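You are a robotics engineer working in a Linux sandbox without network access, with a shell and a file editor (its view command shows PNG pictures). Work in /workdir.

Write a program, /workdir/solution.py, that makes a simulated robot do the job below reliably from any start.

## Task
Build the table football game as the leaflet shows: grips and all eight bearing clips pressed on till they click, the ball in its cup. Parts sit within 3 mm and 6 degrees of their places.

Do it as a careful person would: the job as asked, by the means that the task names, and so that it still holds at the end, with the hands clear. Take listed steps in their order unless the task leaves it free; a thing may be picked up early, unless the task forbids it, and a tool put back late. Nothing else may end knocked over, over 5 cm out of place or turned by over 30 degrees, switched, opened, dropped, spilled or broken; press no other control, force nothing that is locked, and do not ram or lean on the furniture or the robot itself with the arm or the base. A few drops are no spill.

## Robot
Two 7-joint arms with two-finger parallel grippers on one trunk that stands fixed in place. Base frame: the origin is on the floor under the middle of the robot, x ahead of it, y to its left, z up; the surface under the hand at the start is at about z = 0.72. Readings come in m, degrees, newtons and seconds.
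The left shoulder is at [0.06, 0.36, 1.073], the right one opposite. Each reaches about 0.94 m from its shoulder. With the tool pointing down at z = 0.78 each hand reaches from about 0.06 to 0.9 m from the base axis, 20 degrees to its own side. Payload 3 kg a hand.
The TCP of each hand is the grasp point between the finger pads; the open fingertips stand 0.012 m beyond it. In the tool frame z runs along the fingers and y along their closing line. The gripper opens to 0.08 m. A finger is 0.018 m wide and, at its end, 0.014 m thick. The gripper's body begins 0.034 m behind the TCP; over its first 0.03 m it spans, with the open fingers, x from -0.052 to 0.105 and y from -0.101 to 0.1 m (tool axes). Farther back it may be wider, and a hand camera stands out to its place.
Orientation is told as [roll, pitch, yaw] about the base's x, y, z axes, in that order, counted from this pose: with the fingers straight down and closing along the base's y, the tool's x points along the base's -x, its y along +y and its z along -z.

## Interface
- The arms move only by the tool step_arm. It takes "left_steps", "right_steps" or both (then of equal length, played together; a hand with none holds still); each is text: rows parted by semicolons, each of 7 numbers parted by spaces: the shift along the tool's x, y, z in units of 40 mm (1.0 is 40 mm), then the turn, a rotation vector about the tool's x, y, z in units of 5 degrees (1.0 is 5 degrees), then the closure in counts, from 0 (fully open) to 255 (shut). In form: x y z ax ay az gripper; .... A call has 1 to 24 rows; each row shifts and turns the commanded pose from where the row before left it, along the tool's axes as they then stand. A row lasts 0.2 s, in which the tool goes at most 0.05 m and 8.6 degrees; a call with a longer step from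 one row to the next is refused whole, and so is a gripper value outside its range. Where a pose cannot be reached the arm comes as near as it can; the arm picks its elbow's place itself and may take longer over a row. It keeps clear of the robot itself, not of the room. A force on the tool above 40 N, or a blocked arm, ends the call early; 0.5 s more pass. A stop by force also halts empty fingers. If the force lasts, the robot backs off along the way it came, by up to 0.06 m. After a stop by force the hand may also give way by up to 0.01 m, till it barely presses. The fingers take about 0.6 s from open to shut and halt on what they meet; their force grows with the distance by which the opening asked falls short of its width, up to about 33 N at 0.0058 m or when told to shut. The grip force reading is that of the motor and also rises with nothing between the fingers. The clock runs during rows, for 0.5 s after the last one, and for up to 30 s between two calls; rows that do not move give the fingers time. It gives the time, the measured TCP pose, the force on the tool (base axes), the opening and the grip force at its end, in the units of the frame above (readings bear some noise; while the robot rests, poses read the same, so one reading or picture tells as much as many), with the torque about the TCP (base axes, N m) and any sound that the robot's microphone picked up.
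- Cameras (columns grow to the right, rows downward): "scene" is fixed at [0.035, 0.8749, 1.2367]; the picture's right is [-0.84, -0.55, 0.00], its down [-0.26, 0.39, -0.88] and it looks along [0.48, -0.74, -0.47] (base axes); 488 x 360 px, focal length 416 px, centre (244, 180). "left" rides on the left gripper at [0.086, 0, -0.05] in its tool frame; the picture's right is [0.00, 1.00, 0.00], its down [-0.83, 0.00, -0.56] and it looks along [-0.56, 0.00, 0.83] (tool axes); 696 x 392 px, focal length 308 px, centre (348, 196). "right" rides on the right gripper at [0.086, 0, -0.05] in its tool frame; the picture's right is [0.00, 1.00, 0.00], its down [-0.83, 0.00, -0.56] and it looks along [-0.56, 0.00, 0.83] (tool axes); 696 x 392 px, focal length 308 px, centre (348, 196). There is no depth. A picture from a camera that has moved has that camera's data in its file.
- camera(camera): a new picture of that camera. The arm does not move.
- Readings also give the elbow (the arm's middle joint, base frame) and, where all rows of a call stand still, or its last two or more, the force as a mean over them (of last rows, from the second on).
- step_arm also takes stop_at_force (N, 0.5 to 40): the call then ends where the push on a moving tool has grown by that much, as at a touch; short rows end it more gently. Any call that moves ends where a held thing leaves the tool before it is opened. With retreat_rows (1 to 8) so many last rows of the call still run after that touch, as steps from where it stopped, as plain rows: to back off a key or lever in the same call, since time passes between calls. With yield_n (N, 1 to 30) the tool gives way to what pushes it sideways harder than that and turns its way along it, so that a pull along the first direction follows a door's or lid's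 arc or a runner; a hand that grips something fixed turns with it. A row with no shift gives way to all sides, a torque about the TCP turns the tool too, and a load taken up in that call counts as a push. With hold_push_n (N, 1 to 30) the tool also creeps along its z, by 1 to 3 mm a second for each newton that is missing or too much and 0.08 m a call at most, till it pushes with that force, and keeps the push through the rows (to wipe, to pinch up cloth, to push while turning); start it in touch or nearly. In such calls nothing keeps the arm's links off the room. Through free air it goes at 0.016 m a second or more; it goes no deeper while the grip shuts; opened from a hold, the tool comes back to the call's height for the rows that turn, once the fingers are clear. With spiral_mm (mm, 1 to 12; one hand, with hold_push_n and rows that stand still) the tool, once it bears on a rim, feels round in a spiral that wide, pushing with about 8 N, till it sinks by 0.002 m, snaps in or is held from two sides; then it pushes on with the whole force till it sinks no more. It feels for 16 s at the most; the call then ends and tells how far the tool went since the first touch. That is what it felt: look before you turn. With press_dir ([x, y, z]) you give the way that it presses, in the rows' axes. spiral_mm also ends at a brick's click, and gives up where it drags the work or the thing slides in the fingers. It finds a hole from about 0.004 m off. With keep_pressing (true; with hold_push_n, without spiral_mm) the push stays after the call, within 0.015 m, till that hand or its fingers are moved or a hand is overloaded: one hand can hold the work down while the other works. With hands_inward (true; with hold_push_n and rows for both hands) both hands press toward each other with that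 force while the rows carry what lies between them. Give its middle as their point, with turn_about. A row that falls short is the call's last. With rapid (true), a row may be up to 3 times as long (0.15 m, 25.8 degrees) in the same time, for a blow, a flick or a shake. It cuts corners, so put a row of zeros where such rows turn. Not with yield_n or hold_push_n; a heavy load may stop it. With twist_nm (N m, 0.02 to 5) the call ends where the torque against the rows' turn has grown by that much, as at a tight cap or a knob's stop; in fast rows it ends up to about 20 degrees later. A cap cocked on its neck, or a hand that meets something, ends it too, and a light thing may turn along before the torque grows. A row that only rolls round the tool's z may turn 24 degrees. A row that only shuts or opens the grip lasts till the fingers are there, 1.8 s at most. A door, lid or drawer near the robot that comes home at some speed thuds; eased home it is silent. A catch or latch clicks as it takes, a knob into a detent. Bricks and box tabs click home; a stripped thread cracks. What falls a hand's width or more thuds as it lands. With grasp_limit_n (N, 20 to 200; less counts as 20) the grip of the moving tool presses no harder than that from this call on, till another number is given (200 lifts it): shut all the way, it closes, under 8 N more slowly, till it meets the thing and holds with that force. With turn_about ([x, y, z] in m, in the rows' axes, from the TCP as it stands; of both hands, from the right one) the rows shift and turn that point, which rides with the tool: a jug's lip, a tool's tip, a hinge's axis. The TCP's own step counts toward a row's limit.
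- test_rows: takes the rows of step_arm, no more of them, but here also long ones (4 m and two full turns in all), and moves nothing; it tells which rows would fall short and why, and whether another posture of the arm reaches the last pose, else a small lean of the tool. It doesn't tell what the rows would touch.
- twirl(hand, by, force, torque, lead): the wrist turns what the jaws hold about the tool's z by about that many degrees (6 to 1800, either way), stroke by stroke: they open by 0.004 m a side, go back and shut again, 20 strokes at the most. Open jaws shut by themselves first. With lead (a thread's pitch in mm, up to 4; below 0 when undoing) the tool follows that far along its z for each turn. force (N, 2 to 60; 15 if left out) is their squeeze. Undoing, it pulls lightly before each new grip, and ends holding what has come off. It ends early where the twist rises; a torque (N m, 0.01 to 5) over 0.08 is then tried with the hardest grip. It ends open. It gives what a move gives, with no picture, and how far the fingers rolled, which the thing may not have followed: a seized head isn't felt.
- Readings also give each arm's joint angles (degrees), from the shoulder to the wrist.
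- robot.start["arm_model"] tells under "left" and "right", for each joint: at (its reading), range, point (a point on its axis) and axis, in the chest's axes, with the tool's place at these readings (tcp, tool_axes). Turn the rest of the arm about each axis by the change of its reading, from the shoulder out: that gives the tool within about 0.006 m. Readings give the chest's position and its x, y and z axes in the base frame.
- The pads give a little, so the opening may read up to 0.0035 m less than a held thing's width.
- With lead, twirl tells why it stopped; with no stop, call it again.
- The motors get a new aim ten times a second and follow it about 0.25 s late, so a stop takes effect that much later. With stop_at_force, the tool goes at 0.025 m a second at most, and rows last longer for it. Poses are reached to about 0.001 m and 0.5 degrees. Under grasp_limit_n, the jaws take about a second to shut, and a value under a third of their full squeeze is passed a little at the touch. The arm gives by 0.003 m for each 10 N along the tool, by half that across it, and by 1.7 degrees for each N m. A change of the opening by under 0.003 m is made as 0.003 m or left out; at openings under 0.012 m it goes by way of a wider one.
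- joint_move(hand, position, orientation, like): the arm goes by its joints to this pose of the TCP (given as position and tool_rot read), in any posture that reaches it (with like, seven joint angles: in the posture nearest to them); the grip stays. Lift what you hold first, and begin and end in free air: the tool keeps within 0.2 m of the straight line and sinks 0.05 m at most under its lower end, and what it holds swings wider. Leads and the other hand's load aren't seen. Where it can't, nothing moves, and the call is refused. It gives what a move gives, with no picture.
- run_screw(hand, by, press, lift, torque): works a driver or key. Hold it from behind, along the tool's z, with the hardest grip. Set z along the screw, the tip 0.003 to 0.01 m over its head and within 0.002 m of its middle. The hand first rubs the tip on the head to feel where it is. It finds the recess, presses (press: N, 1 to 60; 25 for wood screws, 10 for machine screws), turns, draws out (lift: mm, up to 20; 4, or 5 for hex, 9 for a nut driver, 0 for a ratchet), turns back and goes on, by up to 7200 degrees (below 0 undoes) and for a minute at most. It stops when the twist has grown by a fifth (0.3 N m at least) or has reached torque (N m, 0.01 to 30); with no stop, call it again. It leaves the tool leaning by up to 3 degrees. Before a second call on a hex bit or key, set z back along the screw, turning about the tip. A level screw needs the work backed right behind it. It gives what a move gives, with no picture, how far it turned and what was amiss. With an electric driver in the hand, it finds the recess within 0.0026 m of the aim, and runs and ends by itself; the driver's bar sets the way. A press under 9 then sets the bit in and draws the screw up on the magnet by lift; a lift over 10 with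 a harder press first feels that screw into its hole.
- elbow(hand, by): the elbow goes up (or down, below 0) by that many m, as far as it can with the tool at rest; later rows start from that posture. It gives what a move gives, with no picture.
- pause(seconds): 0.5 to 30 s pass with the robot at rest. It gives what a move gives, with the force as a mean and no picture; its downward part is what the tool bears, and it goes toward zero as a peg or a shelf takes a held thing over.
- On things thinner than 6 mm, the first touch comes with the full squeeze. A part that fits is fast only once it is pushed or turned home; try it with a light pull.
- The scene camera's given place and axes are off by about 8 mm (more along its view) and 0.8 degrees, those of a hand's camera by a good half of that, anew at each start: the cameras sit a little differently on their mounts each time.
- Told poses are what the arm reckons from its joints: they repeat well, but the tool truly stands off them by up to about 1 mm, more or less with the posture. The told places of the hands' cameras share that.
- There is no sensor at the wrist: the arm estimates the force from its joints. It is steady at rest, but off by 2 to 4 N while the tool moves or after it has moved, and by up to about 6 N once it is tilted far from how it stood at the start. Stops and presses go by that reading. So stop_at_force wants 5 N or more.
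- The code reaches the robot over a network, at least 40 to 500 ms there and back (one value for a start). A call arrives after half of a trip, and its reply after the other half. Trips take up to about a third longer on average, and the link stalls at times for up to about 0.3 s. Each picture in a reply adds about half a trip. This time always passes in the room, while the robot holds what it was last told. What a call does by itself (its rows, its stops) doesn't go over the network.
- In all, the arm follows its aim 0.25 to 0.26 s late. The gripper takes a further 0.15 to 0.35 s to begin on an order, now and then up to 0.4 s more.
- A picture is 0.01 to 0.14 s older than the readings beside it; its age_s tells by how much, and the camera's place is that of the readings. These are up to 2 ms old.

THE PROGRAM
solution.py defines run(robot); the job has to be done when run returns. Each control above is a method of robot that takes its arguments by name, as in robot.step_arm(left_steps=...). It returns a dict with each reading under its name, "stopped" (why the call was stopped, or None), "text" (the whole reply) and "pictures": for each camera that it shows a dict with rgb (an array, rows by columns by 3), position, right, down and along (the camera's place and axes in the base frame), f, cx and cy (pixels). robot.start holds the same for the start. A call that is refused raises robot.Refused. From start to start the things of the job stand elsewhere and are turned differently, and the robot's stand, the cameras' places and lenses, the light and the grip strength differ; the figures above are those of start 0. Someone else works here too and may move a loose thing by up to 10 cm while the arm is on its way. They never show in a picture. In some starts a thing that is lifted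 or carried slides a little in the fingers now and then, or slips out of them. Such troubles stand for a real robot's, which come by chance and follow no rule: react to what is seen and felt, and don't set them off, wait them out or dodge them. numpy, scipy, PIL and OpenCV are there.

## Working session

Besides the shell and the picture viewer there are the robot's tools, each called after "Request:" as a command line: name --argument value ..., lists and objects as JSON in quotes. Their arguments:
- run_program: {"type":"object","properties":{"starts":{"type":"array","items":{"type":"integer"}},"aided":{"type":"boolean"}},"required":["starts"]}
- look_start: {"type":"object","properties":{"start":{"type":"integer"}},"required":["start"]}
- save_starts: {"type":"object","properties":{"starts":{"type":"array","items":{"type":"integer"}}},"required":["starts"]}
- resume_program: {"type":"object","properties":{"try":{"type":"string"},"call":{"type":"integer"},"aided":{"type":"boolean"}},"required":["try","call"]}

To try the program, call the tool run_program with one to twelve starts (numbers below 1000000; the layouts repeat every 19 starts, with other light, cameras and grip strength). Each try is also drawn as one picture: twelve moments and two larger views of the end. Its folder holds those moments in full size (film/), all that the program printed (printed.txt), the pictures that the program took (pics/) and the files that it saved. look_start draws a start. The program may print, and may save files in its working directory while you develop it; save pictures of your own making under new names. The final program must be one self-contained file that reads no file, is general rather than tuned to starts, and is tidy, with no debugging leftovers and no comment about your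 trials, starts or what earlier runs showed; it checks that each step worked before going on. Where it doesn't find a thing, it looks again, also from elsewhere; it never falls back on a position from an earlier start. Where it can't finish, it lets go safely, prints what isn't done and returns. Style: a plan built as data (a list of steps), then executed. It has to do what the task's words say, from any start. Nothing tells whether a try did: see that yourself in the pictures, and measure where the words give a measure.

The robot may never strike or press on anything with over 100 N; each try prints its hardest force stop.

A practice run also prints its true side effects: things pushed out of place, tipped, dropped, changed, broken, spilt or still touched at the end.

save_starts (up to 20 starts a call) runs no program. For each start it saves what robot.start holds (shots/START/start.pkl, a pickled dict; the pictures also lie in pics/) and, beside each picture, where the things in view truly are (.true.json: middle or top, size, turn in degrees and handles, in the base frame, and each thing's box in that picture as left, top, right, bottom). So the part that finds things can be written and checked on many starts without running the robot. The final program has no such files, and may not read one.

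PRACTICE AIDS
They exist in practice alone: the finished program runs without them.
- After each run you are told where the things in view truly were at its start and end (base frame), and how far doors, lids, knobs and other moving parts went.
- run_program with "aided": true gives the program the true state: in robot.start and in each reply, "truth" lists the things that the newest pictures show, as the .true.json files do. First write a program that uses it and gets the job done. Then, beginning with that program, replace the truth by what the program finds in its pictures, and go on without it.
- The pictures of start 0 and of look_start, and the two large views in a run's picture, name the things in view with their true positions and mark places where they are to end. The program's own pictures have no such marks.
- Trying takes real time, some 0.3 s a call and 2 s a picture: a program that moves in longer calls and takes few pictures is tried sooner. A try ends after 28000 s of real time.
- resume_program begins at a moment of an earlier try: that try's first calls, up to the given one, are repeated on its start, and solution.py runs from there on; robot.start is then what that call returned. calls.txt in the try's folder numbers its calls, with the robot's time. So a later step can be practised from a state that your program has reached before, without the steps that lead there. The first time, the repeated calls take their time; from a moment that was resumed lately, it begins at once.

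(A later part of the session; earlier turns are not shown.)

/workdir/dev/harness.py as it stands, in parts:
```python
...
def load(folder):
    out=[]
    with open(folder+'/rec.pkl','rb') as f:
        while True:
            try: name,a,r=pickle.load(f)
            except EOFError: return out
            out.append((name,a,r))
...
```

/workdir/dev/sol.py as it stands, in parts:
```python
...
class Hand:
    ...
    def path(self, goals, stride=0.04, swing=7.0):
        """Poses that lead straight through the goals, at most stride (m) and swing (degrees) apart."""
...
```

Request:
run_program --starts '[401,420,421,422,423,424,425,426,427,428,429,430]' --aided true

```text
start 401: the program ran to its end; ended at 1421 s after 955 calls; force stops 0; side effects: none; picture: runs/036_start401/film.png
truly, at the start (base frame, m): table football frame middle [0.565, -0.026, 0.763], turned -93.0 degrees; keeper rod middle [0.64, -0.388, 0.763], turned 90.0 degrees; striker rod middle [0.7, -0.388, 0.763], turned -90.0 degrees; red goal middle [0.756, -0.321, 0.744], turned -44.0 degrees; striker rod middle [0.64, 0.308, 0.763], turned 90.0 degrees; keeper rod middle [0.7, 0.308, 0.763], turned -90.0 degrees; blue goal middle [0.565, 0.136, 0.744], turned 26.0 degrees; game ball middle [0.581, 0.328, 0.73], turned -62.0 degrees; rod grip middle [0.411, -0.298, 0.73], turned 170.0 degrees; rod grip middle [0.517, -0.374, 0.73], turned -175.0 degrees; bearing clip middle [0.548, -0.183, 0.729], turned 38.0 degrees; bearing clip middle [0.485, -0.441, 0.729], turned 73.0 degrees; bearing clip middle [0.62, -0.204, 0.729], turned 124.0 degrees; bearing clip middle [0.473, -0.503, 0.729], turned -123.0 degrees; rod grip middle [0.52, 0.285, 0.73], turned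 -51.0 degrees; rod grip middle [0.446, 0.226, 0.73], turned -37.0 degrees
truly, at the end (base frame, m): table football frame middle [0.57, -0.026, 0.763], turned -93.0 degrees; keeper rod middle [0.47, -0.038, 0.771], turned 177.0 degrees; striker rod middle [0.603, -0.046, 0.771], turned 177.0 degrees; red goal middle [0.418, -0.022, 0.757], turned 87.0 degrees; striker rod middle [0.536, -0.016, 0.771], turned 177.0 degrees; keeper rod middle [0.671, -0.022, 0.771], turned -3.0 degrees; blue goal middle [0.722, -0.036, 0.757], turned -93.0 degrees; game ball middle [0.575, 0.062, 0.811], turned 115.0 degrees; rod grip middle [0.463, -0.177, 0.782], turned 177.0 degrees; rod grip middle [0.596, -0.184, 0.782], turned 177.0 degrees; bearing clip middle [0.6, -0.122, 0.796], turned -93.0 degrees; bearing clip middle [0.532, -0.118, 0.796], turned 87.0 degrees; bearing clip middle [0.466, -0.115, 0.796], turned -92.0 degrees; bearing clip middle [0.665, -0.125, 0.796], turned -92.0 degrees; rod grip middle [0.677, 0.117, 0.782], turned 177.0 degrees; rod grip middle [0.543, 0.123, 0.782], turned 179.0 degrees
make room: the fingers did not shut on the clip as they should
press clip on the blue keeper rod at the cup's wall: the left arm was stopped: stopped (left hand): the held thing left the tool; the commanded pose is now the measured one
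built
calls 955 t 1421 cpu 213 real 1785

start 420: the program ran to its end; ended at 2038 s after 1276 calls; force stops 0; side effects: none; picture: runs/036_start420/film.png
truly, at the start (base frame, m): table football frame middle [0.565, -0.027, 0.763], turned -93.0 degrees; keeper rod middle [0.64, -0.388, 0.763], turned 90.0 degrees; striker rod middle [0.7, -0.388, 0.763], turned -90.0 degrees; red goal middle [0.756, -0.321, 0.744], turned -44.0 degrees; striker rod middle [0.64, 0.308, 0.763], turned 90.0 degrees; keeper rod middle [0.7, 0.308, 0.763], turned -90.0 degrees; blue goal middle [0.566, 0.136, 0.744], turned 26.0 degrees; game ball middle [0.581, 0.328, 0.73], turned -62.0 degrees; rod grip middle [0.411, -0.298, 0.73], turned 170.0 degrees; rod grip middle [0.517, -0.374, 0.73], turned -175.0 degrees; bearing clip middle [0.548, -0.183, 0.729], turned 38.0 degrees; bearing clip middle [0.485, -0.442, 0.729], turned 73.0 degrees; bearing clip middle [0.62, -0.204, 0.729], turned 124.0 degrees; bearing clip middle [0.473, -0.503, 0.729], turned -123.0 degrees; rod grip middle [0.52, 0.284, 0.73], turned -51.0 degrees; rod grip middle [0.446, 0.226, 0.73], turned -37.0 degrees
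truly, at the end (base frame, m): table football frame middle [0.526, -0.029, 0.763], turned -94.0 degrees; keeper rod middle [0.425, -0.039, 0.771], turned 176.0 degrees; striker rod middle [0.558, -0.048, 0.771], turned 169.0 degrees; red goal middle [0.373, -0.022, 0.757], turned 86.0 degrees; striker rod middle [0.493, -0.017, 0.771], turned -167.0 degrees; keeper rod middle [0.626, -0.027, 0.771], turned 176.0 degrees; blue goal middle [0.677, -0.043, 0.757], turned -94.0 degrees; game ball middle [0.533, 0.058, 0.811], turned -111.0 degrees; rod grip middle [0.416, -0.178, 0.782], turned 176.0 degrees; rod grip middle [0.548, -0.186, 0.782], turned -4.0 degrees; bearing clip middle [0.419, -0.116, 0.796], turned -94.0 degrees; bearing clip middle [0.485, -0.121, 0.796], turned 86.0 degrees; bearing clip middle [0.619, -0.13, 0.796], turned 86.0 degrees; bearing clip middle [0.553, -0.125, 0.796], turned 86.0 degrees; rod grip middle [0.636, 0.112, 0.782], turned -4.0 degrees; rod grip middle [0.502, 0.121, 0.782], turned 176.0 degrees
lower red goal: the right arm was stopped: stopped (right hand): the held thing left the tool; the commanded pose is now the measured one
press clip on the blue striker rod at the wall without the cup: the right arm was stopped: stopped (right hand): the held thing left the tool; the commanded pose is now the measured one
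CORNER clip [ 0.773 -0.054] 0.063
press clip on the blue keeper rod at the wall without the cup: TEST DROP clip
built
calls 1276 t 2038 cpu 275 real 2029

start 421: the program ran to its end; ended at 1855 s after 971 calls; force stops 0; side effects: none; picture: runs/036_start421/film.png
truly, at the start (base frame, m): table football frame middle [0.583, -0.048, 0.763], turned -96.0 degrees; keeper rod middle [0.64, -0.438, 0.763], turned 90.0 degrees; striker rod middle [0.7, -0.438, 0.763], turned -90.0 degrees; red goal middle [0.477, -0.498, 0.744], turned 109.0 degrees; striker rod middle [0.64, 0.258, 0.763], turned 90.0 degrees; keeper rod middle [0.7, 0.258, 0.763], turned -90.0 degrees; blue goal middle [0.568, 0.13, 0.744], turned -12.0 degrees; game ball middle [0.424, 0.195, 0.73], turned -159.0 degrees; rod grip middle [0.461, -0.275, 0.73], turned 140.0 degrees; rod grip middle [0.524, -0.406, 0.73], turned 132.0 degrees; bearing clip middle [0.546, -0.26, 0.729], turned 42.0 degrees; bearing clip middle [0.506, -0.308, 0.729], turned -12.0 degrees; bearing clip middle [0.386, -0.351, 0.729], turned -89.0 degrees; bearing clip middle [0.542, -0.204, 0.729], turned -84.0 degrees; rod grip middle [0.492, 0.191, 0.73], turned -37.0 degrees; rod grip middle [0.6, 0.263, 0.73], turned -45.0 degrees
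truly, at the end (base frame, m): table football frame middle [0.551, -0.05, 0.763], turned -96.0 degrees; keeper rod middle [0.449, -0.057, 0.771], turned -6.0 degrees; striker rod middle [0.582, -0.071, 0.771], turned 158.0 degrees; red goal middle [0.4, -0.038, 0.757], turned 84.0 degrees; striker rod middle [0.517, -0.039, 0.771], turned -158.0 degrees; keeper rod middle [0.651, -0.052, 0.771], turned 174.0 degrees; blue goal middle [0.701, -0.069, 0.757], turned -96.0 degrees; game ball middle [0.559, 0.037, 0.811], turned -164.0 degrees; rod grip middle [0.434, -0.196, 0.782], turned -6.0 degrees; rod grip middle [0.568, -0.209, 0.782], turned -6.0 degrees; bearing clip middle [0.507, -0.141, 0.796], turned -96.0 degrees; bearing clip middle [0.659, 0.026, 0.796], turned -96.0 degrees; bearing clip middle [0.575, -0.148, 0.796], turned -96.0 degrees; bearing clip middle [0.441, -0.134, 0.796], turned -96.0 degrees; rod grip middle [0.532, 0.1, 0.782], turned 178.0 degrees; rod grip middle [0.666, 0.086, 0.782], turned 174.0 degrees
make room: the fingers did not shut on the grip as they should
press blue grip on the blue keeper rod: the fingers did not shut on the grip as they should
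CORNER grip [ 0.781 -0.044] 0.043
press blue grip on the blue keeper rod: TEST DROP grip
press blue grip on the blue keeper rod: the fingers did not shut on the grip as they should
press blue grip on the blue keeper rod: the fingers did not shut on the grip as they should
built
calls 971 t 1854 cpu 216 real 2117

start 422: the program ran to its end; ended at 2605 s after 1205 calls; force stops 0; side effects: none; picture: runs/036_start422/film.png
truly, at the start (base frame, m): table football frame middle [0.562, -0.001, 0.763], turned -93.0 degrees; keeper rod middle [0.59, -0.338, 0.763], turned 90.0 degrees; striker rod middle [0.65, -0.338, 0.763], turned -90.0 degrees; red goal middle [0.516, -0.179, 0.744], turned 121.0 degrees; striker rod middle [0.59, 0.358, 0.763], turned 90.0 degrees; keeper rod middle [0.65, 0.358, 0.763], turned -90.0 degrees; blue goal middle [0.339, 0.157, 0.744], turned 24.0 degrees; game ball middle [0.796, 0.304, 0.73], turned 152.0 degrees; rod grip middle [0.445, -0.253, 0.73], turned 114.0 degrees; rod grip middle [0.54, -0.309, 0.73], turned 167.0 degrees; bearing clip middle [0.399, -0.467, 0.729], turned -18.0 degrees; bearing clip middle [0.373, -0.192, 0.729], turned 159.0 degrees; bearing clip middle [0.358, -0.303, 0.729], turned 77.0 degrees; bearing clip middle [0.395, -0.345, 0.729], turned -116.0 degrees; rod grip middle [0.485, 0.298, 0.73], turned -50.0 degrees; rod grip middle [0.401, 0.313, 0.73], turned -3.0 degrees
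truly, at the end (base frame, m): table football frame middle [0.48, 0.0, 0.763], turned -93.0 degrees; keeper rod middle [0.379, -0.01, 0.771], turned -3.0 degrees; striker rod middle [0.512, -0.019, 0.771], turned 175.0 degrees; red goal middle [0.328, 0.006, 0.757], turned 86.0 degrees; striker rod middle [0.447, 0.013, 0.771], turned -180.0 degrees; keeper rod middle [0.58, 0.003, 0.771], turned 177.0 degrees; blue goal middle [0.631, -0.012, 0.757], turned -93.0 degrees; game ball middle [0.485, 0.087, 0.811], turned -123.0 degrees; rod grip middle [0.37, -0.149, 0.782], turned 177.0 degrees; rod grip middle [0.504, -0.158, 0.782], turned -3.0 degrees; bearing clip middle [0.508, -0.096, 0.796], turned 87.0 degrees; bearing clip middle [0.519, 0.085, 0.796], turned 87.0 degrees; bearing clip middle [0.374, -0.088, 0.796], turned 87.0 degrees; bearing clip middle [0.44, -0.092, 0.796], turned -93.0 degrees; rod grip middle [0.455, 0.151, 0.782], turned 177.0 degrees; rod grip middle [0.589, 0.142, 0.782], turned 177.0 degrees
CORNER clip [0.75  0.017] 0.024
press clip on the blue keeper rod at the wall without the cup: TEST DROP clip
built
calls 1205 t 2605 cpu 465 real 3250

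start 423: the program ran to its end; ended at 1534 s after 896 calls; force stops 0; side effects: none; picture: runs/036_start423/film.png
truly, at the start (base frame, m): table football frame middle [0.552, -0.037, 0.763], turned -88.0 degrees; keeper rod middle [0.59, -0.388, 0.763], turned 90.0 degrees; striker rod middle [0.65, -0.388, 0.763], turned -90.0 degrees; red goal middle [0.467, -0.23, 0.744], turned 116.0 degrees; striker rod middle [0.59, 0.308, 0.763], turned 90.0 degrees; keeper rod middle [0.65, 0.308, 0.763], turned -90.0 degrees; blue goal middle [0.385, 0.413, 0.744], turned 12.0 degrees; game ball middle [0.442, 0.175, 0.73], turned 157.0 degrees; rod grip middle [0.449, -0.381, 0.73], turned 156.0 degrees; rod grip middle [0.405, -0.378, 0.73], turned 137.0 degrees; bearing clip middle [0.699, -0.256, 0.729], turned 142.0 degrees; bearing clip middle [0.717, -0.174, 0.729], turned 75.0 degrees; bearing clip middle [0.507, -0.425, 0.729], turned 86.0 degrees; bearing clip middle [0.495, -0.338, 0.729], turned 92.0 degrees; rod grip middle [0.495, 0.244, 0.73], turned -42.0 degrees; rod grip middle [0.544, 0.255, 0.73], turned -31.0 degrees
truly, at the end (base frame, m): table football frame middle [0.498, -0.096, 0.763], turned -89.0 degrees; keeper rod middle [0.399, -0.114, 0.771], turned -179.0 degrees; striker rod middle [0.532, -0.113, 0.771], turned 179.0 degrees; red goal middle [0.347, -0.102, 0.757], turned 91.0 degrees; striker rod middle [0.464, -0.087, 0.771], turned -176.0 degrees; keeper rod middle [0.598, -0.086, 0.771], turned -179.0 degrees; blue goal middle [0.65, -0.096, 0.757], turned -89.0 degrees; game ball middle [0.497, -0.009, 0.811], turned 81.0 degrees; rod grip middle [0.402, -0.253, 0.782], turned 1.0 degrees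; rod grip middle [0.535, -0.252, 0.782], turned -179.0 degrees; bearing clip middle [0.466, -0.191, 0.796], turned 91.0 degrees; bearing clip middle [0.597, -0.006, 0.796], turned 91.0 degrees; bearing clip middle [0.534, -0.19, 0.796], turned -89.0 degrees; bearing clip middle [0.4, -0.192, 0.796], turned 91.0 degrees; rod grip middle [0.462, 0.052, 0.782], turned -179.0 degrees; rod grip middle [0.596, 0.053, 0.782], turned -179.0 degrees
CORNER ball [0.618 0.089] 0.04
place ball: TEST DROP ball
built
calls 896 t 1534 cpu 204 real 1662

start 424: the program ran to its end; ended at 1697 s after 1080 calls; force stops 0; side effects: none; picture: runs/036_start424/film.png
truly, at the start (base frame, m): table football frame middle [0.597, 0.072, 0.763], turned -90.0 degrees; keeper rod middle [0.69, -0.288, 0.763], turned 90.0 degrees; striker rod middle [0.75, -0.288, 0.763], turned -90.0 degrees; red goal middle [0.779, -0.083, 0.744], turned 61.0 degrees; striker rod middle [0.69, 0.408, 0.763], turned 90.0 degrees; keeper rod middle [0.75, 0.408, 0.763], turned -90.0 degrees; blue goal middle [0.533, 0.225, 0.744], turned -81.0 degrees; game ball middle [0.584, 0.506, 0.73], turned 5.0 degrees; rod grip middle [0.639, -0.119, 0.73], turned -173.0 degrees; rod grip middle [0.463, -0.232, 0.73], turned 122.0 degrees; bearing clip middle [0.581, -0.185, 0.729], turned 48.0 degrees; bearing clip middle [0.493, -0.068, 0.729], turned -70.0 degrees; bearing clip middle [0.6, -0.396, 0.729], turned 167.0 degrees; bearing clip middle [0.523, -0.419, 0.729], turned -49.0 degrees; rod grip middle [0.616, 0.348, 0.73], turned -16.0 degrees; rod grip middle [0.547, 0.37, 0.73], turned -23.0 degrees
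truly, at the end (base frame, m): table football frame middle [0.558, 0.074, 0.763], turned -91.0 degrees; keeper rod middle [0.458, 0.059, 0.771], turned -1.0 degrees; striker rod middle [0.592, 0.059, 0.771], turned 0.0 degrees; red goal middle [0.407, 0.073, 0.757], turned 89.0 degrees; striker rod middle [0.525, 0.085, 0.771], turned -4.0 degrees; keeper rod middle [0.659, 0.082, 0.771], turned 179.0 degrees; blue goal middle [0.71, 0.069, 0.757], turned -91.0 degrees; game ball middle [0.56, 0.162, 0.811], turned -132.0 degrees; rod grip middle [0.59, -0.08, 0.782], turned -1.0 degrees; rod grip middle [0.455, -0.08, 0.782], turned 0.0 degrees; bearing clip middle [0.66, 0.16, 0.796], turned -91.0 degrees; bearing clip middle [0.457, -0.019, 0.796], turned 89.0 degrees; bearing clip middle [0.523, -0.02, 0.796], turned 89.0 degrees; bearing clip middle [0.591, -0.021, 0.796], turned -91.0 degrees; rod grip middle [0.661, 0.221, 0.782], turned -1.0 degrees; rod grip middle [0.527, 0.224, 0.782], turned -1.0 degrees
make room: the fingers did not shut on the clip as they should
CORNER clip [0.812 0.097] 0.075
press clip on the blue keeper rod at the wall without the cup: TEST DROP clip
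built
calls 1080 t 1696 cpu 257 real 2132

start 425: the program ran to its end; ended at 1647 s after 1012 calls; force stops 0; side effects: none; picture: runs/036_start425/film.png
truly, at the start (base frame, m): table football frame middle [0.62, 0.064, 0.763], turned -90.0 degrees; keeper rod middle [0.69, -0.288, 0.763], turned 90.0 degrees; striker rod middle [0.75, -0.288, 0.763], turned -90.0 degrees; red goal middle [0.548, -0.154, 0.744], turned 155.0 degrees; striker rod middle [0.69, 0.408, 0.763], turned 90.0 degrees; keeper rod middle [0.75, 0.408, 0.763], turned -90.0 degrees; blue goal middle [0.606, 0.28, 0.744], turned -41.0 degrees; game ball middle [0.518, 0.298, 0.73], turned -121.0 degrees; rod grip middle [0.613, -0.252, 0.73], turned 128.0 degrees; rod grip middle [0.526, -0.295, 0.73], turned 174.0 degrees; bearing clip middle [0.583, -0.074, 0.729], turned -14.0 degrees; bearing clip middle [0.48, -0.225, 0.729], turned 143.0 degrees; bearing clip middle [0.455, -0.28, 0.729], turned -124.0 degrees; bearing clip middle [0.64, -0.405, 0.729], turned 48.0 degrees; rod grip middle [0.527, 0.395, 0.73], turned -45.0 degrees; rod grip middle [0.466, 0.368, 0.73], turned -32.0 degrees
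truly, at the end (base frame, m): table football frame middle [0.623, 0.059, 0.763], turned -91.0 degrees; keeper rod middle [0.523, 0.047, 0.771], turned -1.0 degrees; striker rod middle [0.657, 0.044, 0.771], turned -1.0 degrees; red goal middle [0.471, 0.059, 0.757], turned 89.0 degrees; striker rod middle [0.59, 0.07, 0.771], turned 179.0 degrees; keeper rod middle [0.723, 0.067, 0.771], turned 179.0 degrees; blue goal middle [0.775, 0.052, 0.757], turned -91.0 degrees; game ball middle [0.625, 0.147, 0.811], turned 148.0 degrees; rod grip middle [0.519, -0.092, 0.782], turned -1.0 degrees; rod grip middle [0.654, -0.095, 0.782], turned 2.0 degrees; bearing clip middle [0.655, -0.036, 0.796], turned 89.0 degrees; bearing clip middle [0.521, -0.033, 0.796], turned 89.0 degrees; bearing clip middle [0.587, -0.034, 0.796], turned -91.0 degrees; bearing clip middle [0.525, 0.149, 0.796], turned -91.0 degrees; rod grip middle [0.592, 0.209, 0.782], turned -2.0 degrees; rod grip middle [0.727, 0.206, 0.782], turned -1.0 degrees
make room: the fingers did not shut on the clip as they should
CORNER grip [0.815 0.11 ] 0.034
press blue grip on the blue keeper rod: TEST DROP grip
built
calls 1012 t 1647 cpu 276 real 1704

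start 426: the program ran to its end; ended at 1123 s after 699 calls; force stops 0; side effects: none; picture: runs/036_start426/film.png
truly, at the start (base frame, m): table football frame middle [0.667, 0.011, 0.763], turned -90.0 degrees; keeper rod middle [0.69, -0.338, 0.763], turned 90.0 degrees; striker rod middle [0.75, -0.338, 0.763], turned -90.0 degrees; red goal middle [0.69, -0.138, 0.744], turned 29.0 degrees; striker rod middle [0.69, 0.358, 0.763], turned 90.0 degrees; keeper rod middle [0.75, 0.358, 0.763], turned -90.0 degrees; blue goal middle [0.551, 0.211, 0.744], turned -21.0 degrees; game ball middle [0.488, 0.512, 0.73], turned -177.0 degrees; rod grip middle [0.564, -0.307, 0.73], turned 110.0 degrees; rod grip middle [0.631, -0.289, 0.73], turned 145.0 degrees; bearing clip middle [0.534, -0.391, 0.729], turned -68.0 degrees; bearing clip middle [0.483, -0.441, 0.729], turned -45.0 degrees; bearing clip middle [0.827, -0.156, 0.729], turned -49.0 degrees; bearing clip middle [0.577, -0.127, 0.729], turned 31.0 degrees; rod grip middle [0.605, 0.294, 0.73], turned -34.0 degrees; rod grip middle [0.578, 0.413, 0.73], turned 0.0 degrees
truly, at the end (base frame, m): table football frame middle [0.668, 0.01, 0.763], turned -90.0 degrees; keeper rod middle [0.565, -0.006, 0.771], turned -180.0 degrees; striker rod middle [0.699, -0.005, 0.771], turned -180.0 degrees; red goal middle [0.515, 0.007, 0.757], turned 90.0 degrees; striker rod middle [0.632, 0.018, 0.771], turned -180.0 degrees; keeper rod middle [0.766, 0.02, 0.771], turned -180.0 degrees; blue goal middle [0.821, 0.007, 0.758], turned -90.0 degrees; rod grip middle [0.702, -0.144, 0.782], turned 1.0 degrees; rod grip middle [0.568, -0.145, 0.782], turned 178.0 degrees; bearing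 clip middle [0.702, -0.084, 0.796], turned -89.0 degrees; bearing clip middle [0.768, -0.084, 0.796], turned -90.0 degrees; bearing clip middle [0.634, -0.084, 0.796], turned -90.0 degrees; bearing clip middle [0.568, -0.085, 0.796], turned -90.0 degrees; rod grip middle [0.856, 0.059, 0.738], turned 180.0 degrees; bearing clip middle [0.767, 0.098, 0.796], turned 90.0 degrees; bearing clip middle [0.701, 0.098, 0.796], turned 90.0 degrees
CORNER grip [0.856 0.058] 0.03
press blue grip on the blue keeper rod: TEST DROP grip
press blue grip on the blue keeper rod: there is no room to take the grip
press blue grip on the blue keeper rod: there is no room to take the grip
press blue grip on the blue keeper rod: there is no room to take the grip
press blue grip on the blue keeper rod: there is no room to take the grip
press blue grip on the blue keeper rod: there is no room to take the grip
GAVE UP at 20 press blue grip on the blue keeper rod
calls 699 t 1123 cpu 165 real 1476

start 427: the program ran to its end; ended at 1408 s after 885 calls; force stops 0; side effects: none; picture: runs/036_start427/film.png
truly, at the start (base frame, m): table football frame middle [0.673, 0.038, 0.763], turned -96.0 degrees; keeper rod middle [0.74, -0.288, 0.763], turned 90.0 degrees; striker rod middle [0.8, -0.288, 0.763], turned -90.0 degrees; red goal middle [0.576, -0.157, 0.744], turned -144.0 degrees; striker rod middle [0.74, 0.408, 0.763], turned 90.0 degrees; keeper rod middle [0.8, 0.408, 0.763], turned -90.0 degrees; blue goal middle [0.594, 0.357, 0.744], turned -108.0 degrees; game ball middle [0.785, 0.217, 0.73], turned 99.0 degrees; rod grip middle [0.653, -0.223, 0.73], turned 154.0 degrees; rod grip middle [0.607, -0.307, 0.73], turned 141.0 degrees; bearing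 clip middle [0.491, -0.257, 0.729], turned -133.0 degrees; bearing clip middle [0.503, -0.116, 0.729], turned 132.0 degrees; bearing clip middle [0.651, -0.373, 0.729], turned -117.0 degrees; bearing clip middle [0.735, -0.118, 0.729], turned -140.0 degrees; rod grip middle [0.646, 0.249, 0.73], turned -36.0 degrees; rod grip middle [0.686, 0.403, 0.73], turned -16.0 degrees
truly, at the end (base frame, m): table football frame middle [0.615, 0.02, 0.763], turned -98.0 degrees; keeper rod middle [0.514, 0.018, 0.771], turned -8.0 degrees; striker rod middle [0.646, 0.0, 0.771], turned 113.0 degrees; red goal middle [0.464, 0.038, 0.757], turned 82.0 degrees; striker rod middle [0.583, 0.035, 0.771], turned -21.0 degrees; keeper rod middle [0.716, 0.017, 0.771], turned 172.0 degrees; blue goal middle [0.765, -0.004, 0.757], turned -98.0 degrees; game ball middle [0.627, 0.106, 0.811], turned -180.0 degrees; rod grip middle [0.494, -0.119, 0.782], turned 172.0 degrees; rod grip middle [0.627, -0.137, 0.782], turned -8.0 degrees; bearing clip middle [0.503, -0.06, 0.796], turned -98.0 degrees; bearing clip middle [0.593, 0.111, 0.796], turned -98.0 degrees; bearing clip middle [0.635, -0.078, 0.796], turned -98.0 degrees; bearing clip middle [0.568, -0.069, 0.796], turned 82.0 degrees; rod grip middle [0.602, 0.173, 0.782], turned -8.0 degrees; rod grip middle [0.735, 0.155, 0.782], turned -8.0 degrees
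press red grip on the red striker rod: the fingers did not shut on the grip as they should
CORNER grip [0.872 0.037] 0.052
press blue grip on the blue keeper rod: TEST DROP grip
built
calls 885 t 1408 cpu 184 real 1514

start 428: the program ran to its end; ended at 1247 s after 802 calls; force stops 0; side effects: none; picture: runs/036_start428/film.png
truly, at the start (base frame, m): table football frame middle [0.548, -0.055, 0.763], turned -86.0 degrees; keeper rod middle [0.59, -0.388, 0.763], turned 90.0 degrees; striker rod middle [0.65, -0.388, 0.763], turned -90.0 degrees; red goal middle [0.438, -0.254, 0.744], turned 177.0 degrees; striker rod middle [0.59, 0.308, 0.763], turned 90.0 degrees; keeper rod middle [0.65, 0.308, 0.763], turned -90.0 degrees; blue goal middle [0.738, 0.201, 0.744], turned -160.0 degrees; game ball middle [0.382, 0.149, 0.73], turned -84.0 degrees; rod grip middle [0.522, -0.345, 0.73], turned 146.0 degrees; bearing clip middle [0.331, -0.138, 0.729], turned -55.0 degrees; bearing clip middle [0.33, -0.208, 0.729], turned 119.0 degrees; bearing clip middle [0.398, -0.449, 0.729], turned 52.0 degrees; rod grip middle [0.479, 0.26, 0.73], turned -44.0 degrees; rod grip middle [0.495, 0.367, 0.73], turned -34.0 degrees; bearing clip middle [0.323, 0.061, 0.729], turned -92.0 degrees; bearing clip middle [0.588, 0.137, 0.729], turned -163.0 degrees
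truly, at the end (base frame, m): table football frame middle [0.505, -0.1, 0.763], turned -87.0 degrees; keeper rod middle [0.403, -0.12, 0.771], turned -177.0 degrees; striker rod middle [0.54, -0.113, 0.771], turned 3.0 degrees; red goal middle [0.353, -0.111, 0.757], turned 93.0 degrees; striker rod middle [0.471, -0.093, 0.771], turned -177.0 degrees; keeper rod middle [0.605, -0.086, 0.771], turned 3.0 degrees; blue goal middle [0.657, -0.095, 0.757], turned -87.0 degrees; game ball middle [0.382, 0.149, 0.73], turned -84.0 degrees; rod grip middle [0.547, -0.252, 0.782], turned 4.0 degrees; rod grip middle [0.414, -0.258, 0.782], turned -177.0 degrees; bearing clip middle [0.476, -0.196, 0.796], turned -87.0 degrees; bearing clip middle [0.41, -0.199, 0.796], turned 93.0 degrees; bearing clip middle [0.6, -0.007, 0.796], turned 93.0 degrees; bearing clip middle [0.544, -0.192, 0.796], turned 93.0 degrees; rod grip middle [0.463, 0.046, 0.782], turned 2.0 degrees; rod grip middle [0.743, -0.036, 0.73], turned 90.0 degrees
press clip on the blue keeper rod at the cup's wall: the left arm was stopped: stopped (left hand): the held thing left the tool; the commanded pose is now the measured one
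CORNER grip [ 0.742 -0.022] 0.04
press blue grip on the blue keeper rod: TEST DROP grip
press blue grip on the blue keeper rod: the fingers did not shut on the grip as they should
press blue grip on the blue keeper rod: the fingers did not shut on the grip as they should
press blue grip on the blue keeper rod: the fingers did not shut on the grip as they should
press blue grip on the blue keeper rod: the fingers did not shut on the grip as they should
press blue grip on the blue keeper rod: the fingers did not shut on the grip as they should
GAVE UP at 20 press blue grip on the blue keeper rod
calls 802 t 1247 cpu 163 real 1611

start 429: the program ran to its end; ended at 1998 s after 1282 calls; force stops 0; side effects: none; picture: runs/036_start429/film.png
truly, at the start (base frame, m): table football frame middle [0.598, -0.045, 0.763], turned 88.0 degrees; keeper rod middle [0.69, -0.388, 0.763], turned 90.0 degrees; striker rod middle [0.75, -0.388, 0.763], turned -90.0 degrees; red goal middle [0.543, -0.463, 0.744], turned 114.0 degrees; striker rod middle [0.69, 0.308, 0.763], turned 90.0 degrees; keeper rod middle [0.75, 0.308, 0.763], turned -90.0 degrees; blue goal middle [0.52, 0.277, 0.744], turned -106.0 degrees; game ball middle [0.635, 0.148, 0.73], turned -104.0 degrees; rod grip middle [0.6, -0.286, 0.73], turned 120.0 degrees; rod grip middle [0.609, -0.436, 0.73], turned 118.0 degrees; bearing clip middle [0.468, -0.325, 0.729], turned 91.0 degrees; bearing clip middle [0.522, -0.292, 0.729], turned 142.0 degrees; bearing clip middle [0.468, -0.234, 0.729], turned 54.0 degrees; bearing clip middle [0.631, -0.218, 0.729], turned -133.0 degrees; rod grip middle [0.595, 0.214, 0.73], turned -38.0 degrees; rod grip middle [0.599, 0.331,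 0.73], turned -19.0 degrees
truly, at the end (base frame, m): table football frame middle [0.627, -0.076, 0.763], turned 88.0 degrees; keeper rod middle [0.727, -0.064, 0.771], turned -2.0 degrees; striker rod middle [0.594, -0.059, 0.771], turned -2.0 degrees; red goal middle [0.779, -0.078, 0.757], turned -92.0 degrees; striker rod middle [0.66, -0.087, 0.771], turned 178.0 degrees; keeper rod middle [0.526, -0.082, 0.771], turned -2.0 degrees; blue goal middle [0.476, -0.066, 0.757], turned 88.0 degrees; game ball middle [0.624, -0.163, 0.811], turned 92.0 degrees; rod grip middle [0.732, 0.074, 0.782], turned -3.0 degrees; rod grip middle [0.6, 0.08, 0.782], turned -2.0 degrees; bearing clip middle [0.589, -0.162, 0.796], turned -93.0 degrees; bearing clip middle [0.723, -0.167, 0.796], turned 88.0 degrees; bearing clip middle [0.665, 0.017, 0.796], turned 88.0 degrees; bearing clip middle [0.657, -0.165, 0.796], turned 87.0 degrees; rod grip middle [0.52, -0.221, 0.782], turned -2.0 degrees; rod grip middle [0.654, -0.226, 0.782], turned -2.0 degrees
press blue grip on the blue striker rod: the left arm was stopped: stopped (left hand): the held thing left the tool; the commanded pose is now the measured one
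CORNER ball [0.536 0.079] 0.059
place ball: TEST DROP ball
built
calls 1282 t 1998 cpu 270 real 2009

start 430: the program ran to its end; ended at 1992 s after 1281 calls; force stops 0; side effects: none; picture: runs/036_start430/film.png
truly, at the start (base frame, m): table football frame middle [0.447, 0.027, 0.763], turned 89.0 degrees; keeper rod middle [0.54, -0.338, 0.763], turned 90.0 degrees; striker rod middle [0.6, -0.338, 0.763], turned -90.0 degrees; red goal middle [0.66, -0.024, 0.744], turned 97.0 degrees; striker rod middle [0.54, 0.358, 0.763], turned 90.0 degrees; keeper rod middle [0.6, 0.358, 0.763], turned -90.0 degrees; blue goal middle [0.309, 0.296, 0.744], turned -79.0 degrees; game ball middle [0.477, 0.205, 0.73], turned -53.0 degrees; rod grip middle [0.32, -0.274, 0.73], turned 131.0 degrees; rod grip middle [0.488, -0.315, 0.73], turned 174.0 degrees; bearing clip middle [0.355, -0.358, 0.729], turned -97.0 degrees; rod grip middle [0.452, 0.321, 0.73], turned -13.0 degrees; rod grip middle [0.46, 0.454, 0.73], turned -50.0 degrees; bearing clip middle [0.425, 0.21, 0.729], turned 146.0 degrees; bearing clip middle [0.35, 0.476, 0.729], turned 11.0 degrees; bearing clip middle [0.3, 0.201, 0.729], turned 4.0 degrees
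truly, at the end (base frame, m): table football frame middle [0.449, -0.059, 0.763], turned 89.0 degrees; keeper rod middle [0.549, -0.045, 0.771], turned 179.0 degrees; striker rod middle [0.416, -0.042, 0.771], turned -2.0 degrees; red goal middle [0.602, -0.059, 0.757], turned -92.0 degrees; striker rod middle [0.483, -0.071, 0.771], turned 178.0 degrees; keeper rod middle [0.349, -0.067, 0.771], turned -1.0 degrees; blue goal middle [0.297, -0.052, 0.757], turned 88.0 degrees; game ball middle [0.447, -0.146, 0.811], turned -164.0 degrees; rod grip middle [0.554, 0.094, 0.782], turned -2.0 degrees; rod grip middle [0.42, 0.097, 0.782], turned -2.0 degrees; bearing clip middle [0.547, -0.149, 0.796], turned -92.0 degrees; bearing clip middle [0.481, -0.148, 0.796], turned 88.0 degrees; bearing clip middle [0.352, 0.038, 0.796], turned -92.0 degrees; bearing clip middle [0.413, -0.146, 0.796], turned -92.0 degrees; rod grip middle [0.345, -0.206, 0.782], turned -1.0 degrees; rod grip middle [0.479, -0.21, 0.782], turned -1.0 degrees
make room: the right arm was stopped: stopped (right hand): the held thing left the tool; the commanded pose is now the measured one
CORNER ball [0.451 0.147] 0.094
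place ball: TEST DROP ball
built
calls 1281 t 1992 cpu 245 real 2028
```

```bash
cd /workdir; T=runs/036_start428/trace.txt; n=$(grep -n "TEST DROP" $T | head -1 | cut -d: -f1); tail -n +$n $T | grep -v "^[0-9]* \(joint_move\|camera\)" | grep -v "noted\|fallen options\|@ state" | cut -c1-190 | grep -v "^[0-9]* step_arm.*w\(79\|80\)" | head -70
```

```text
   # TROUBLE press blue grip on the blue keeper rod TEST DROP grip
697 step_arm  t1034.5 l p[742.1, -22.2, 804.6] r[-0.1, 0.2, 0.2] F[5.8, 0.6, -0.4] w8.1 
698 step_arm {'stop_at_force': 15} t1036.3 l p[742.5, -22.4, 834.9] r[-0.1, 0.2, 0.2] F[2.8, -0.8, 0.2] w8.1 
699 step_arm  t1037.9 l p[742.5, -22.0, 869.7] r[-0.1, 0.2, 0.2] F[2.1, -2.2, -0.9] w8.1 
701 step_arm  t1043.2 l p[400.2, 539.9, 1040.1] r[0.0, 0.0, 0.1] F[0.1, 0.3, 1.0] w8.1 
   # alike [(0, 0.81, 0), (0, 0.82, 1)]
   # alike [(0, 0.93, 0), (0, 0.92, 0)]
   # examined ('grip', 'blue') [0.7486, -0.0321, 0.739] 0 4 -> [0.746, -0.0323, 0.7403] 0 0.9289 0.0 | rod grip true[0.0, -0.7, 0.7] tilt65 h49
   # make way 12 [([-45.0, 45.0], 19.07), ([-63.0, 0.0], 14.58), ([-45.0, -45.0], 13.11), ([-59.0, 59.0], 41.64), ([-84.0, 0.0], 35.58), ([-59.0, -59.0], 34.05)]
   # frame 0.98 813 [0.73, -0.26, 0.44, 1.2, 1.45, -0.25]
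728 step_arm  t1093.7 r p[555.6, -148.5, 827.3] r[0.1, 0.3, 3.5] F[0.3, -2.2, 1.3] w28.3 
729 step_arm {'stop_at_force': 8} t1095.6 r p[555.9, -148.5, 792.7] r[0.1, 0.3, 3.5] F[0.6, -2.4, -0.3] w28.3 
730 step_arm  t1096.8 r p[556.0, -148.6, 792.8] r[0.0, 0.1, 3.7] F[0.8, -2.2, -0.1] w12.0 
731 step_arm  t1098.3 r p[556.0, -148.6, 792.8] r[0.0, 0.1, 3.7] F[1.4, -1.6, -3.3] w12.0 
732 step_arm {'stop_at_force': 12} t1103.6 r p[522.1, -181.6, 793.2] r[0.0, 0.1, 3.1] F[1.5, -0.3, -6.1] w12.0 
733 step_arm {'stop_at_force': 12} t1105.8 r p[510.3, -193.6, 793.1] r[0.0, 0.1, 3.1] F[1.6, -0.7, -4.0] w12.0 
734 step_arm  t1107.9 r p[510.3, -193.8, 792.1] r[0.0, 0.1, 3.6] F[1.1, -1.2, -0.7] w28.1 
735 step_arm  t1109.5 r p[510.5, -193.5, 904.1] r[0.0, 0.0, 3.5] F[0.9, -1.7, 0.1] w28.1 
   # drawn frame [-45.18, -44.8]
   # frame 0.96 831 [0.76, 0.62, 0.22, 1.34, 0.89, -13.88]
   # take right blue grip [0.746, -0.0323, 0.7403] grasp [0.0, 13.3, 8.11] 3.375 0.0
   # inspect grip 0.62 0 [-2.62, -1.12, 0.47, -1.54, 31.57, 67.5]
740 step_arm  t1118.6 r p[738.5, -34.4, 830.6] r[1.4, 24.8, 179.0] F[1.2, -3.0, 0.0] w30.7 
741 step_arm {'stop_at_force': 8} t1122.3 r p[738.1, -34.7, 753.2] r[1.4, 24.8, 179.0] F[1.2, -4.4, 1.0] w30.7 
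742 step_arm  t1123.4 r p[738.1, -34.7, 753.1] r[1.4, 24.8, 179.0] F[1.3, -4.3, 1.0] w11.7 
   # TROUBLE press blue grip on the blue keeper rod the fingers did not shut on the grip as they should
743 step_arm  t1124.4 r p[738.1, -34.7, 753.1] r[1.4, 24.8, 179.0] F[1.3, -4.4, 0.9] w19.5 
744 step_arm {'stop_at_force': 15} t1128.0 r p[738.3, -34.7, 830.5] r[1.4, 24.8, 179.0] F[0.6, -2.6, -0.1] w19.5 
   # alike [(0, 0.51, -2), (0, 0.47, -2)]
   # take right blue grip [0.7438, -0.0347, 0.7403] grasp [0.0, 8.3, 13.11] 3.375 0.0
   # inspect grip 0.62 36 [-1.37, -3.45, 1.58, -0.89, 18.28, 39.09]
755 step_arm  t1149.7 r p[745.4, -35.6, 831.1] r[1.3, 25.1, -177.1] F[-0.2, -4.9, -0.5] w29.9 
756 step_arm {'stop_at_force': 8} t1153.3 r p[745.6, -35.7, 755.9] r[1.3, 25.2, -177.1] F[3.4, -3.6, -0.4] w29.9 
757 step_arm  t1154.4 r p[745.6, -35.7, 755.8] r[1.3, 25.2, -177.1] F[3.4, -3.6, -0.4] w12.0 
   # TROUBLE press blue grip on the blue keeper rod the fingers did not shut on the grip as they should
758 step_arm  t1155.6 r p[745.6, -35.7, 755.8] r[1.3, 25.2, -177.1] F[3.5, -3.7, -0.4] w20.0 
759 step_arm {'stop_at_force': 15} t1159.1 r p[745.1, -35.8, 830.9] r[1.3, 25.2, -177.1] F[3.2, -3.6, -0.9] w20.0 
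   # take right blue grip [0.7439, -0.0373, 0.7403] grasp [1.58, 8.15, 13.11] 3.815 11.0
   # inspect grip 0.63 72 [1.26, -3.12, 1.49, 1.67, -34.3, -73.35]
770 step_arm  t1180.0 r p[745.0, -34.2, 835.1] r[6.3, 25.6, 174.8] F[-0.6, -3.8, 0.8] w40.0 
771 step_arm {'stop_at_force': 8} t1183.8 r p[745.2, -33.8, 755.4] r[6.3, 25.6, 174.8] F[0.7, -3.2, 0.3] w40.0 
772 step_arm  t1184.9 r p[745.2, -33.9, 755.2] r[6.4, 25.6, 174.9] F[0.6, -3.2, 0.3] w12.0 
   # TROUBLE press blue grip on the blue keeper rod the fingers did not shut on the grip as they should
773 step_arm  t1186.1 r p[745.2, -33.9, 755.3] r[6.4, 25.6, 174.9] F[0.7, -3.4, 0.3] w20.0 
774 step_arm {'stop_at_force': 15} t1189.8 r p[744.7, -34.0, 834.6] r[6.4, 25.6, 174.9] F[0.7, -4.2, 0.7] w20.0 
   # alike [(0, 0.57, 0), (0, 0.49, 0)]
   # take right blue grip [0.7433, -0.0346, 0.7403] grasp [0.0, 8.3, 8.11] 2.75 0.0
   # inspect grip 0.63 108 [-1.32, -3.49, 1.6, -0.69, 14.26, 30.48]
785 step_arm  t1211.9 r p[743.0, -35.5, 830.7] r[1.3, 25.0, -177.2] F[0.2, -3.1, 1.0] w29.6 
786 step_arm {'stop_at_force': 8} t1215.7 r p[742.6, -35.6, 751.4] r[1.3, 25.0, -177.2] F[0.4, -3.0, -0.5] w29.6 
787 step_arm  t1216.8 r p[742.8, -35.2, 752.6] r[1.2, 25.1, -177.3] F[0.8, -1.6, 1.8] w12.0 
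   # TROUBLE press blue grip on the blue keeper rod the fingers did not shut on the grip as they should
788 step_arm  t1217.8 r p[742.8, -36.4, 750.5] r[1.2, 25.0, -177.3] F[-0.1, -3.6, -0.5] w20.0 
789 step_arm {'stop_at_force': 15} t1221.5 r p[742.8, -35.9, 830.6] r[1.2, 25.1, -177.3] F[0.5, -4.0, -0.1] w20.0 
   # take right blue grip [0.7437, -0.0355, 0.7403] grasp [0.0, 8.3, 13.11] 3.375 0.0
   # inspect grip 0.63 144 [-0.25, -3.04, 1.42, 0.53, -10.95, -23.42]
800 step_arm  t1242.2 r p[744.9, -35.6, 831.2] r[1.3, 24.9, 179.4] F[-0.9, -2.5, 0.3] w30.2 
801 step_arm {'stop_at_force': 8} t1245.7 r p[745.0, -35.4, 755.4] r[1.3, 24.9, 179.4] F[0.1, -3.2, 0.0] w30.2 
802 step_arm  t1247.0 r p[745.0, -35.5, 755.4] r[1.3, 24.9, 179.4] F[0.2, -3.3, -0.1] w12.2 
   # TROUBLE press blue grip on the blue keeper rod the fingers did not shut on the grip as they should
```

```bash
cd /workdir; for s in 401 421 424 425 427; do echo == $s; grep -B12 "TROUBLE.*did not shut" runs/036_start$s/trace.txt | grep "take\|inspect\|TROUBLE" -A0 | grep -v "^--" | cut -c1-170;  grep -B2 "TROUBLE.*did not shut" runs/036_start$s/trace.txt | grep step_arm | cut -c1-150; done; T=runs/036_start426/trace.txt; n=$(grep -n "TEST DROP" $T | head -1 | cut -d: -f1); tail -n +$n $T | grep -v "^[0-9]" | cut -c1-200 | head -20
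```

```text
== 401
   # take left  clip [0.773, 0.0397, 0.72] grasp [0.0, 6.37, 16.51] 1.53 0.0
   # inspect clip 0.94 0 [0.4, 0.12, -0.0, -0.0, -0.0, -5.34]
   # TROUBLE make room the fingers did not shut on the clip as they should
47 step_arm {'stop_at_force': 8} t91.2 l p[766.7, 39.4, 736.5] r[0.0, -7.1, 10.4] F[-0.4, -0.2, 1.0] w35.6 
48 step_arm  t92.3 l p[766.7, 39.5, 736.5] r[0.0, -7.1, 10.4] F[-0.3, 0.0, 0.7] w17.6 
== 421
   # inspect clip 0.93 0 [0.57, 0.41, -0.0, 0.0, -0.0, 1.85]
   # take left blue grip [0.5999, 0.2638, 0.73] grasp [-11.15, -4.51, 12.85] 4.18 22.0
   # inspect grip 0.83 47 [-0.3358, -0.4123, -0.0, 0.0, 0.0, 0.7369]
   # TROUBLE make room the fingers did not shut on the grip as they should
   # take left blue grip [0.4187, 0.2607, 0.73] grasp [0.0, 2.0, 5.5] 0.0 0.0
   # inspect grip 0.89 79 [-0.01, -0.51, -0.0, 0.0, -0.0, 2.36]
   # TROUBLE press blue grip on the blue keeper rod the fingers did not shut on the grip as they should
   # take right blue grip [0.7808, -0.0633, 0.73] grasp [-1.26, 0.82, 13.39] 3.645 33.0
   # inspect grip 0.76 17 [0.14, -1.02, 0.0, 0.0, 0.0, -1.6]
   # TROUBLE press blue grip on the blue keeper rod the fingers did not shut on the grip as they should
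   # take right blue grip [0.7812, -0.0632, 0.73] grasp [-1.26, 0.82, 13.39] 3.645 33.0
   # inspect grip 0.83 22 [0.11, 0.09, 0.0, 0.0, 0.0, 6.61]
   # TROUBLE press blue grip on the blue keeper rod the fingers did not shut on the grip as they should
64 step_arm {'stop_at_force': 8} t137.3 l p[588.1, 261.6, 742.6] r[0.1, 19.9, -171.7] F[0.6, -1.0, 1.8] w69.1 
65 step_arm  t138.8 l p[587.9, 261.7, 742.5] r[0.1, 19.9, -171.7] F[0.7, -0.8, 1.9] w47.9 
652 step_arm {'stop_at_force': 8} t1192.9 l p[417.5, 259.9, 735.3] r[0.1, 0.1, 22.4] F[0.6, 0.4, 1.3] w31.7 
653 step_arm  t1194.4 l p[417.4, 260.0, 735.3] r[0.1, 0.1, 22.4] F[0.5, 0.3, 1.3] w11.5 
725 step_arm {'stop_at_force': 8} t1363.2 r p[780.3, -63.9, 743.6] r[-0.1, 29.9, 175.1] F[-1.5, -2.1, 1.2] w68.0 
726 step_arm  t1364.7 r p[779.4, -63.7, 743.3] r[-0.1, 29.9, 175.1] F[-1.1, -2.4, 1.4] w47.9 
752 step_arm {'stop_at_force': 8} t1431.7 r p[779.8, -62.8, 742.9] r[0.2, 29.8, -177.6] F[-2.4, -2.1, 1.8] w67.7 
753 step_arm  t1433.2 r p[779.8, -62.9, 742.8] r[0.2, 29.8, -177.6] F[-2.1, -2.4, 1.8] w47.5 
== 424
   # inspect grip 0.96 277 [0.52, 1.29, -0.0, 0.0, 0.0, -14.57]
   # take left  clip [0.5916, 0.6284, 0.72] grasp [-0.0, -0.37, 16.51] 0.78 0.0
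   # inspect clip 0.84 0 [-0.15, -0.13, -0.0, 0.0, -0.0, -12.75]
   # TROUBLE make room the fingers did not shut on the clip as they should
157 step_arm {'stop_at_force': 8} t306.4 l p[591.4, 627.6, 735.9] r[0.2, -7.1, 103.8] F[-1.9, 0.0, -1.6] w36.0 
158 step_arm  t307.5 l p[591.3, 627.5, 736.0] r[0.2, -7.1, 103.8] F[-1.9, 0.0, -1.4] w18.0 
== 425
   # take right  clip [0.6409, -0.4054, 0.72] grasp [0.0, 6.52, 16.88] 1.65 0.0
   # inspect clip 0.98 0 [0.17, 0.84, -0.0, -0.0, 0.0, 4.94]
   # TROUBLE make room the fingers did not shut on the clip as they should
55 step_arm {'stop_at_force': 8} t109.1 r p[635.5, -410.7, 737.2] r[0.1, 10.2, -131.6] F[-1.1, 0.4, -0.2] w36.4 
56 step_arm  t110.0 r p[635.5, -410.7, 737.1] r[0.1, 10.1, -131.6] F[-1.0, 0.6, -0.1] w18.4 
== 427
   # take right red grip [0.6068, -0.3059, 0.73] grasp [0.0, 2.0, 5.5] 0.0 0.0
   # inspect grip 0.95 58 [0.1, 0.27, -0.0, 0.0, 0.0, 1.72]
   # TROUBLE press red grip on the red striker rod the fingers did not shut on the grip as they should
513 step_arm {'stop_at_force': 8} t805.1 r p[606.7, -308.1, 734.9] r[0.0, 0.0, 82.4] F[0.6, 1.2, 1.4] w31.7 
514 step_arm  t806.4 r p[606.7, -308.1, 734.9] r[0.0, 0.0, 82.4] F[0.6, 1.1, 1.4] w11.5 
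   # TROUBLE press blue grip on the blue keeper rod TEST DROP grip
   # fallen options [0.86, 0.86, 0.32, 0.25, 0.25, 0.1, 0.0, 0.0] 10
   # alike [(0, 0.86, 5), (0, 0.81, -5)]
   # fallen options [0.94, 0.94, 0.94, 0.34, 0.34] 5
   # alike [(0, 0.94, 4), (0, 0.86, -4)]
   # examined ('grip', 'blue') [0.8552, 0.0579, 0.7389] 0 3 -> [0.8547, 0.0573, 0.7381] 0 0.9403 8.0003 | rod grip true[1.3, 1.7, -0.1] tilt71 h37
   # noted 
   # make way 0 []
   # frame 0.95 881 [0.2481, -0.0991, 0.0532, 0.3506, 0.697, -0.2274]
   # rod 0.74 115 -1.1mm 6.8deg next 1.0
   # make way 0 []
   # TROUBLE press blue grip on the blue keeper rod there is no room to take the grip
   # noted 
   # make way 0 []
   # frame 0.97 916 [0.2887, 0.9328, 0.0646, -1.0406, 0.6375, 0.4227]
   # rod 0.75 120 0.3mm 6.8deg next 1.0
   # make way 0 []
   # TROUBLE press blue grip on the blue keeper rod there is no room to take the grip
   # noted 
   # make way 0 []
```

```bash
cd /workdir; export OMP_NUM_THREADS=1; python - <<'E'
import sys; sys.path.insert(0,'/workdir/dev')
import harness,numpy as np,re
for s,n,kind in((401,48,'clip'),(424,158,'clip'),(425,56,'clip'),(427,514,'grip'),(421,653,'grip'),(421,65,'grip'),(421,726,'grip')):
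    L=harness.load(f'/workdir/runs/036_start{s}'); last=max(int(l.split()[0]) for l in open(f'/workdir/runs/036_start{s}/trace.txt') if l[0].isdigit()); off=len(L)-1-last
    r=L[n+off][2]; side=[k for k in('left','right') if k+'_steps' in L[n+off][1]][0]; p=np.array(r[side+'_position']); print('==',s,n,side,p)
    for k in range(n-8,n+12):
        name,a,r=L[k+off]
        if isinstance(r,dict) and name=='camera' and r.get('truth'):
            t=[(np.linalg.norm(np.array(x.get('middle',x.get('top')))[:2]-p[:2]),x) for x in r['truth'] if kind in x['name']]
            if t: d,x=min(t,key=lambda z:z[0]); print(k,round(d*1000),x['middle'],x.get('turn',x.get('turned')))
E
```

```text
== 401 48 left [0.7667 0.0395 0.7365]Traceback (most recent call last):
  File "<stdin>", line 9, in <module>
IndexError: too many indices for array: array is 0-dimensional, but 1 were indexed
```

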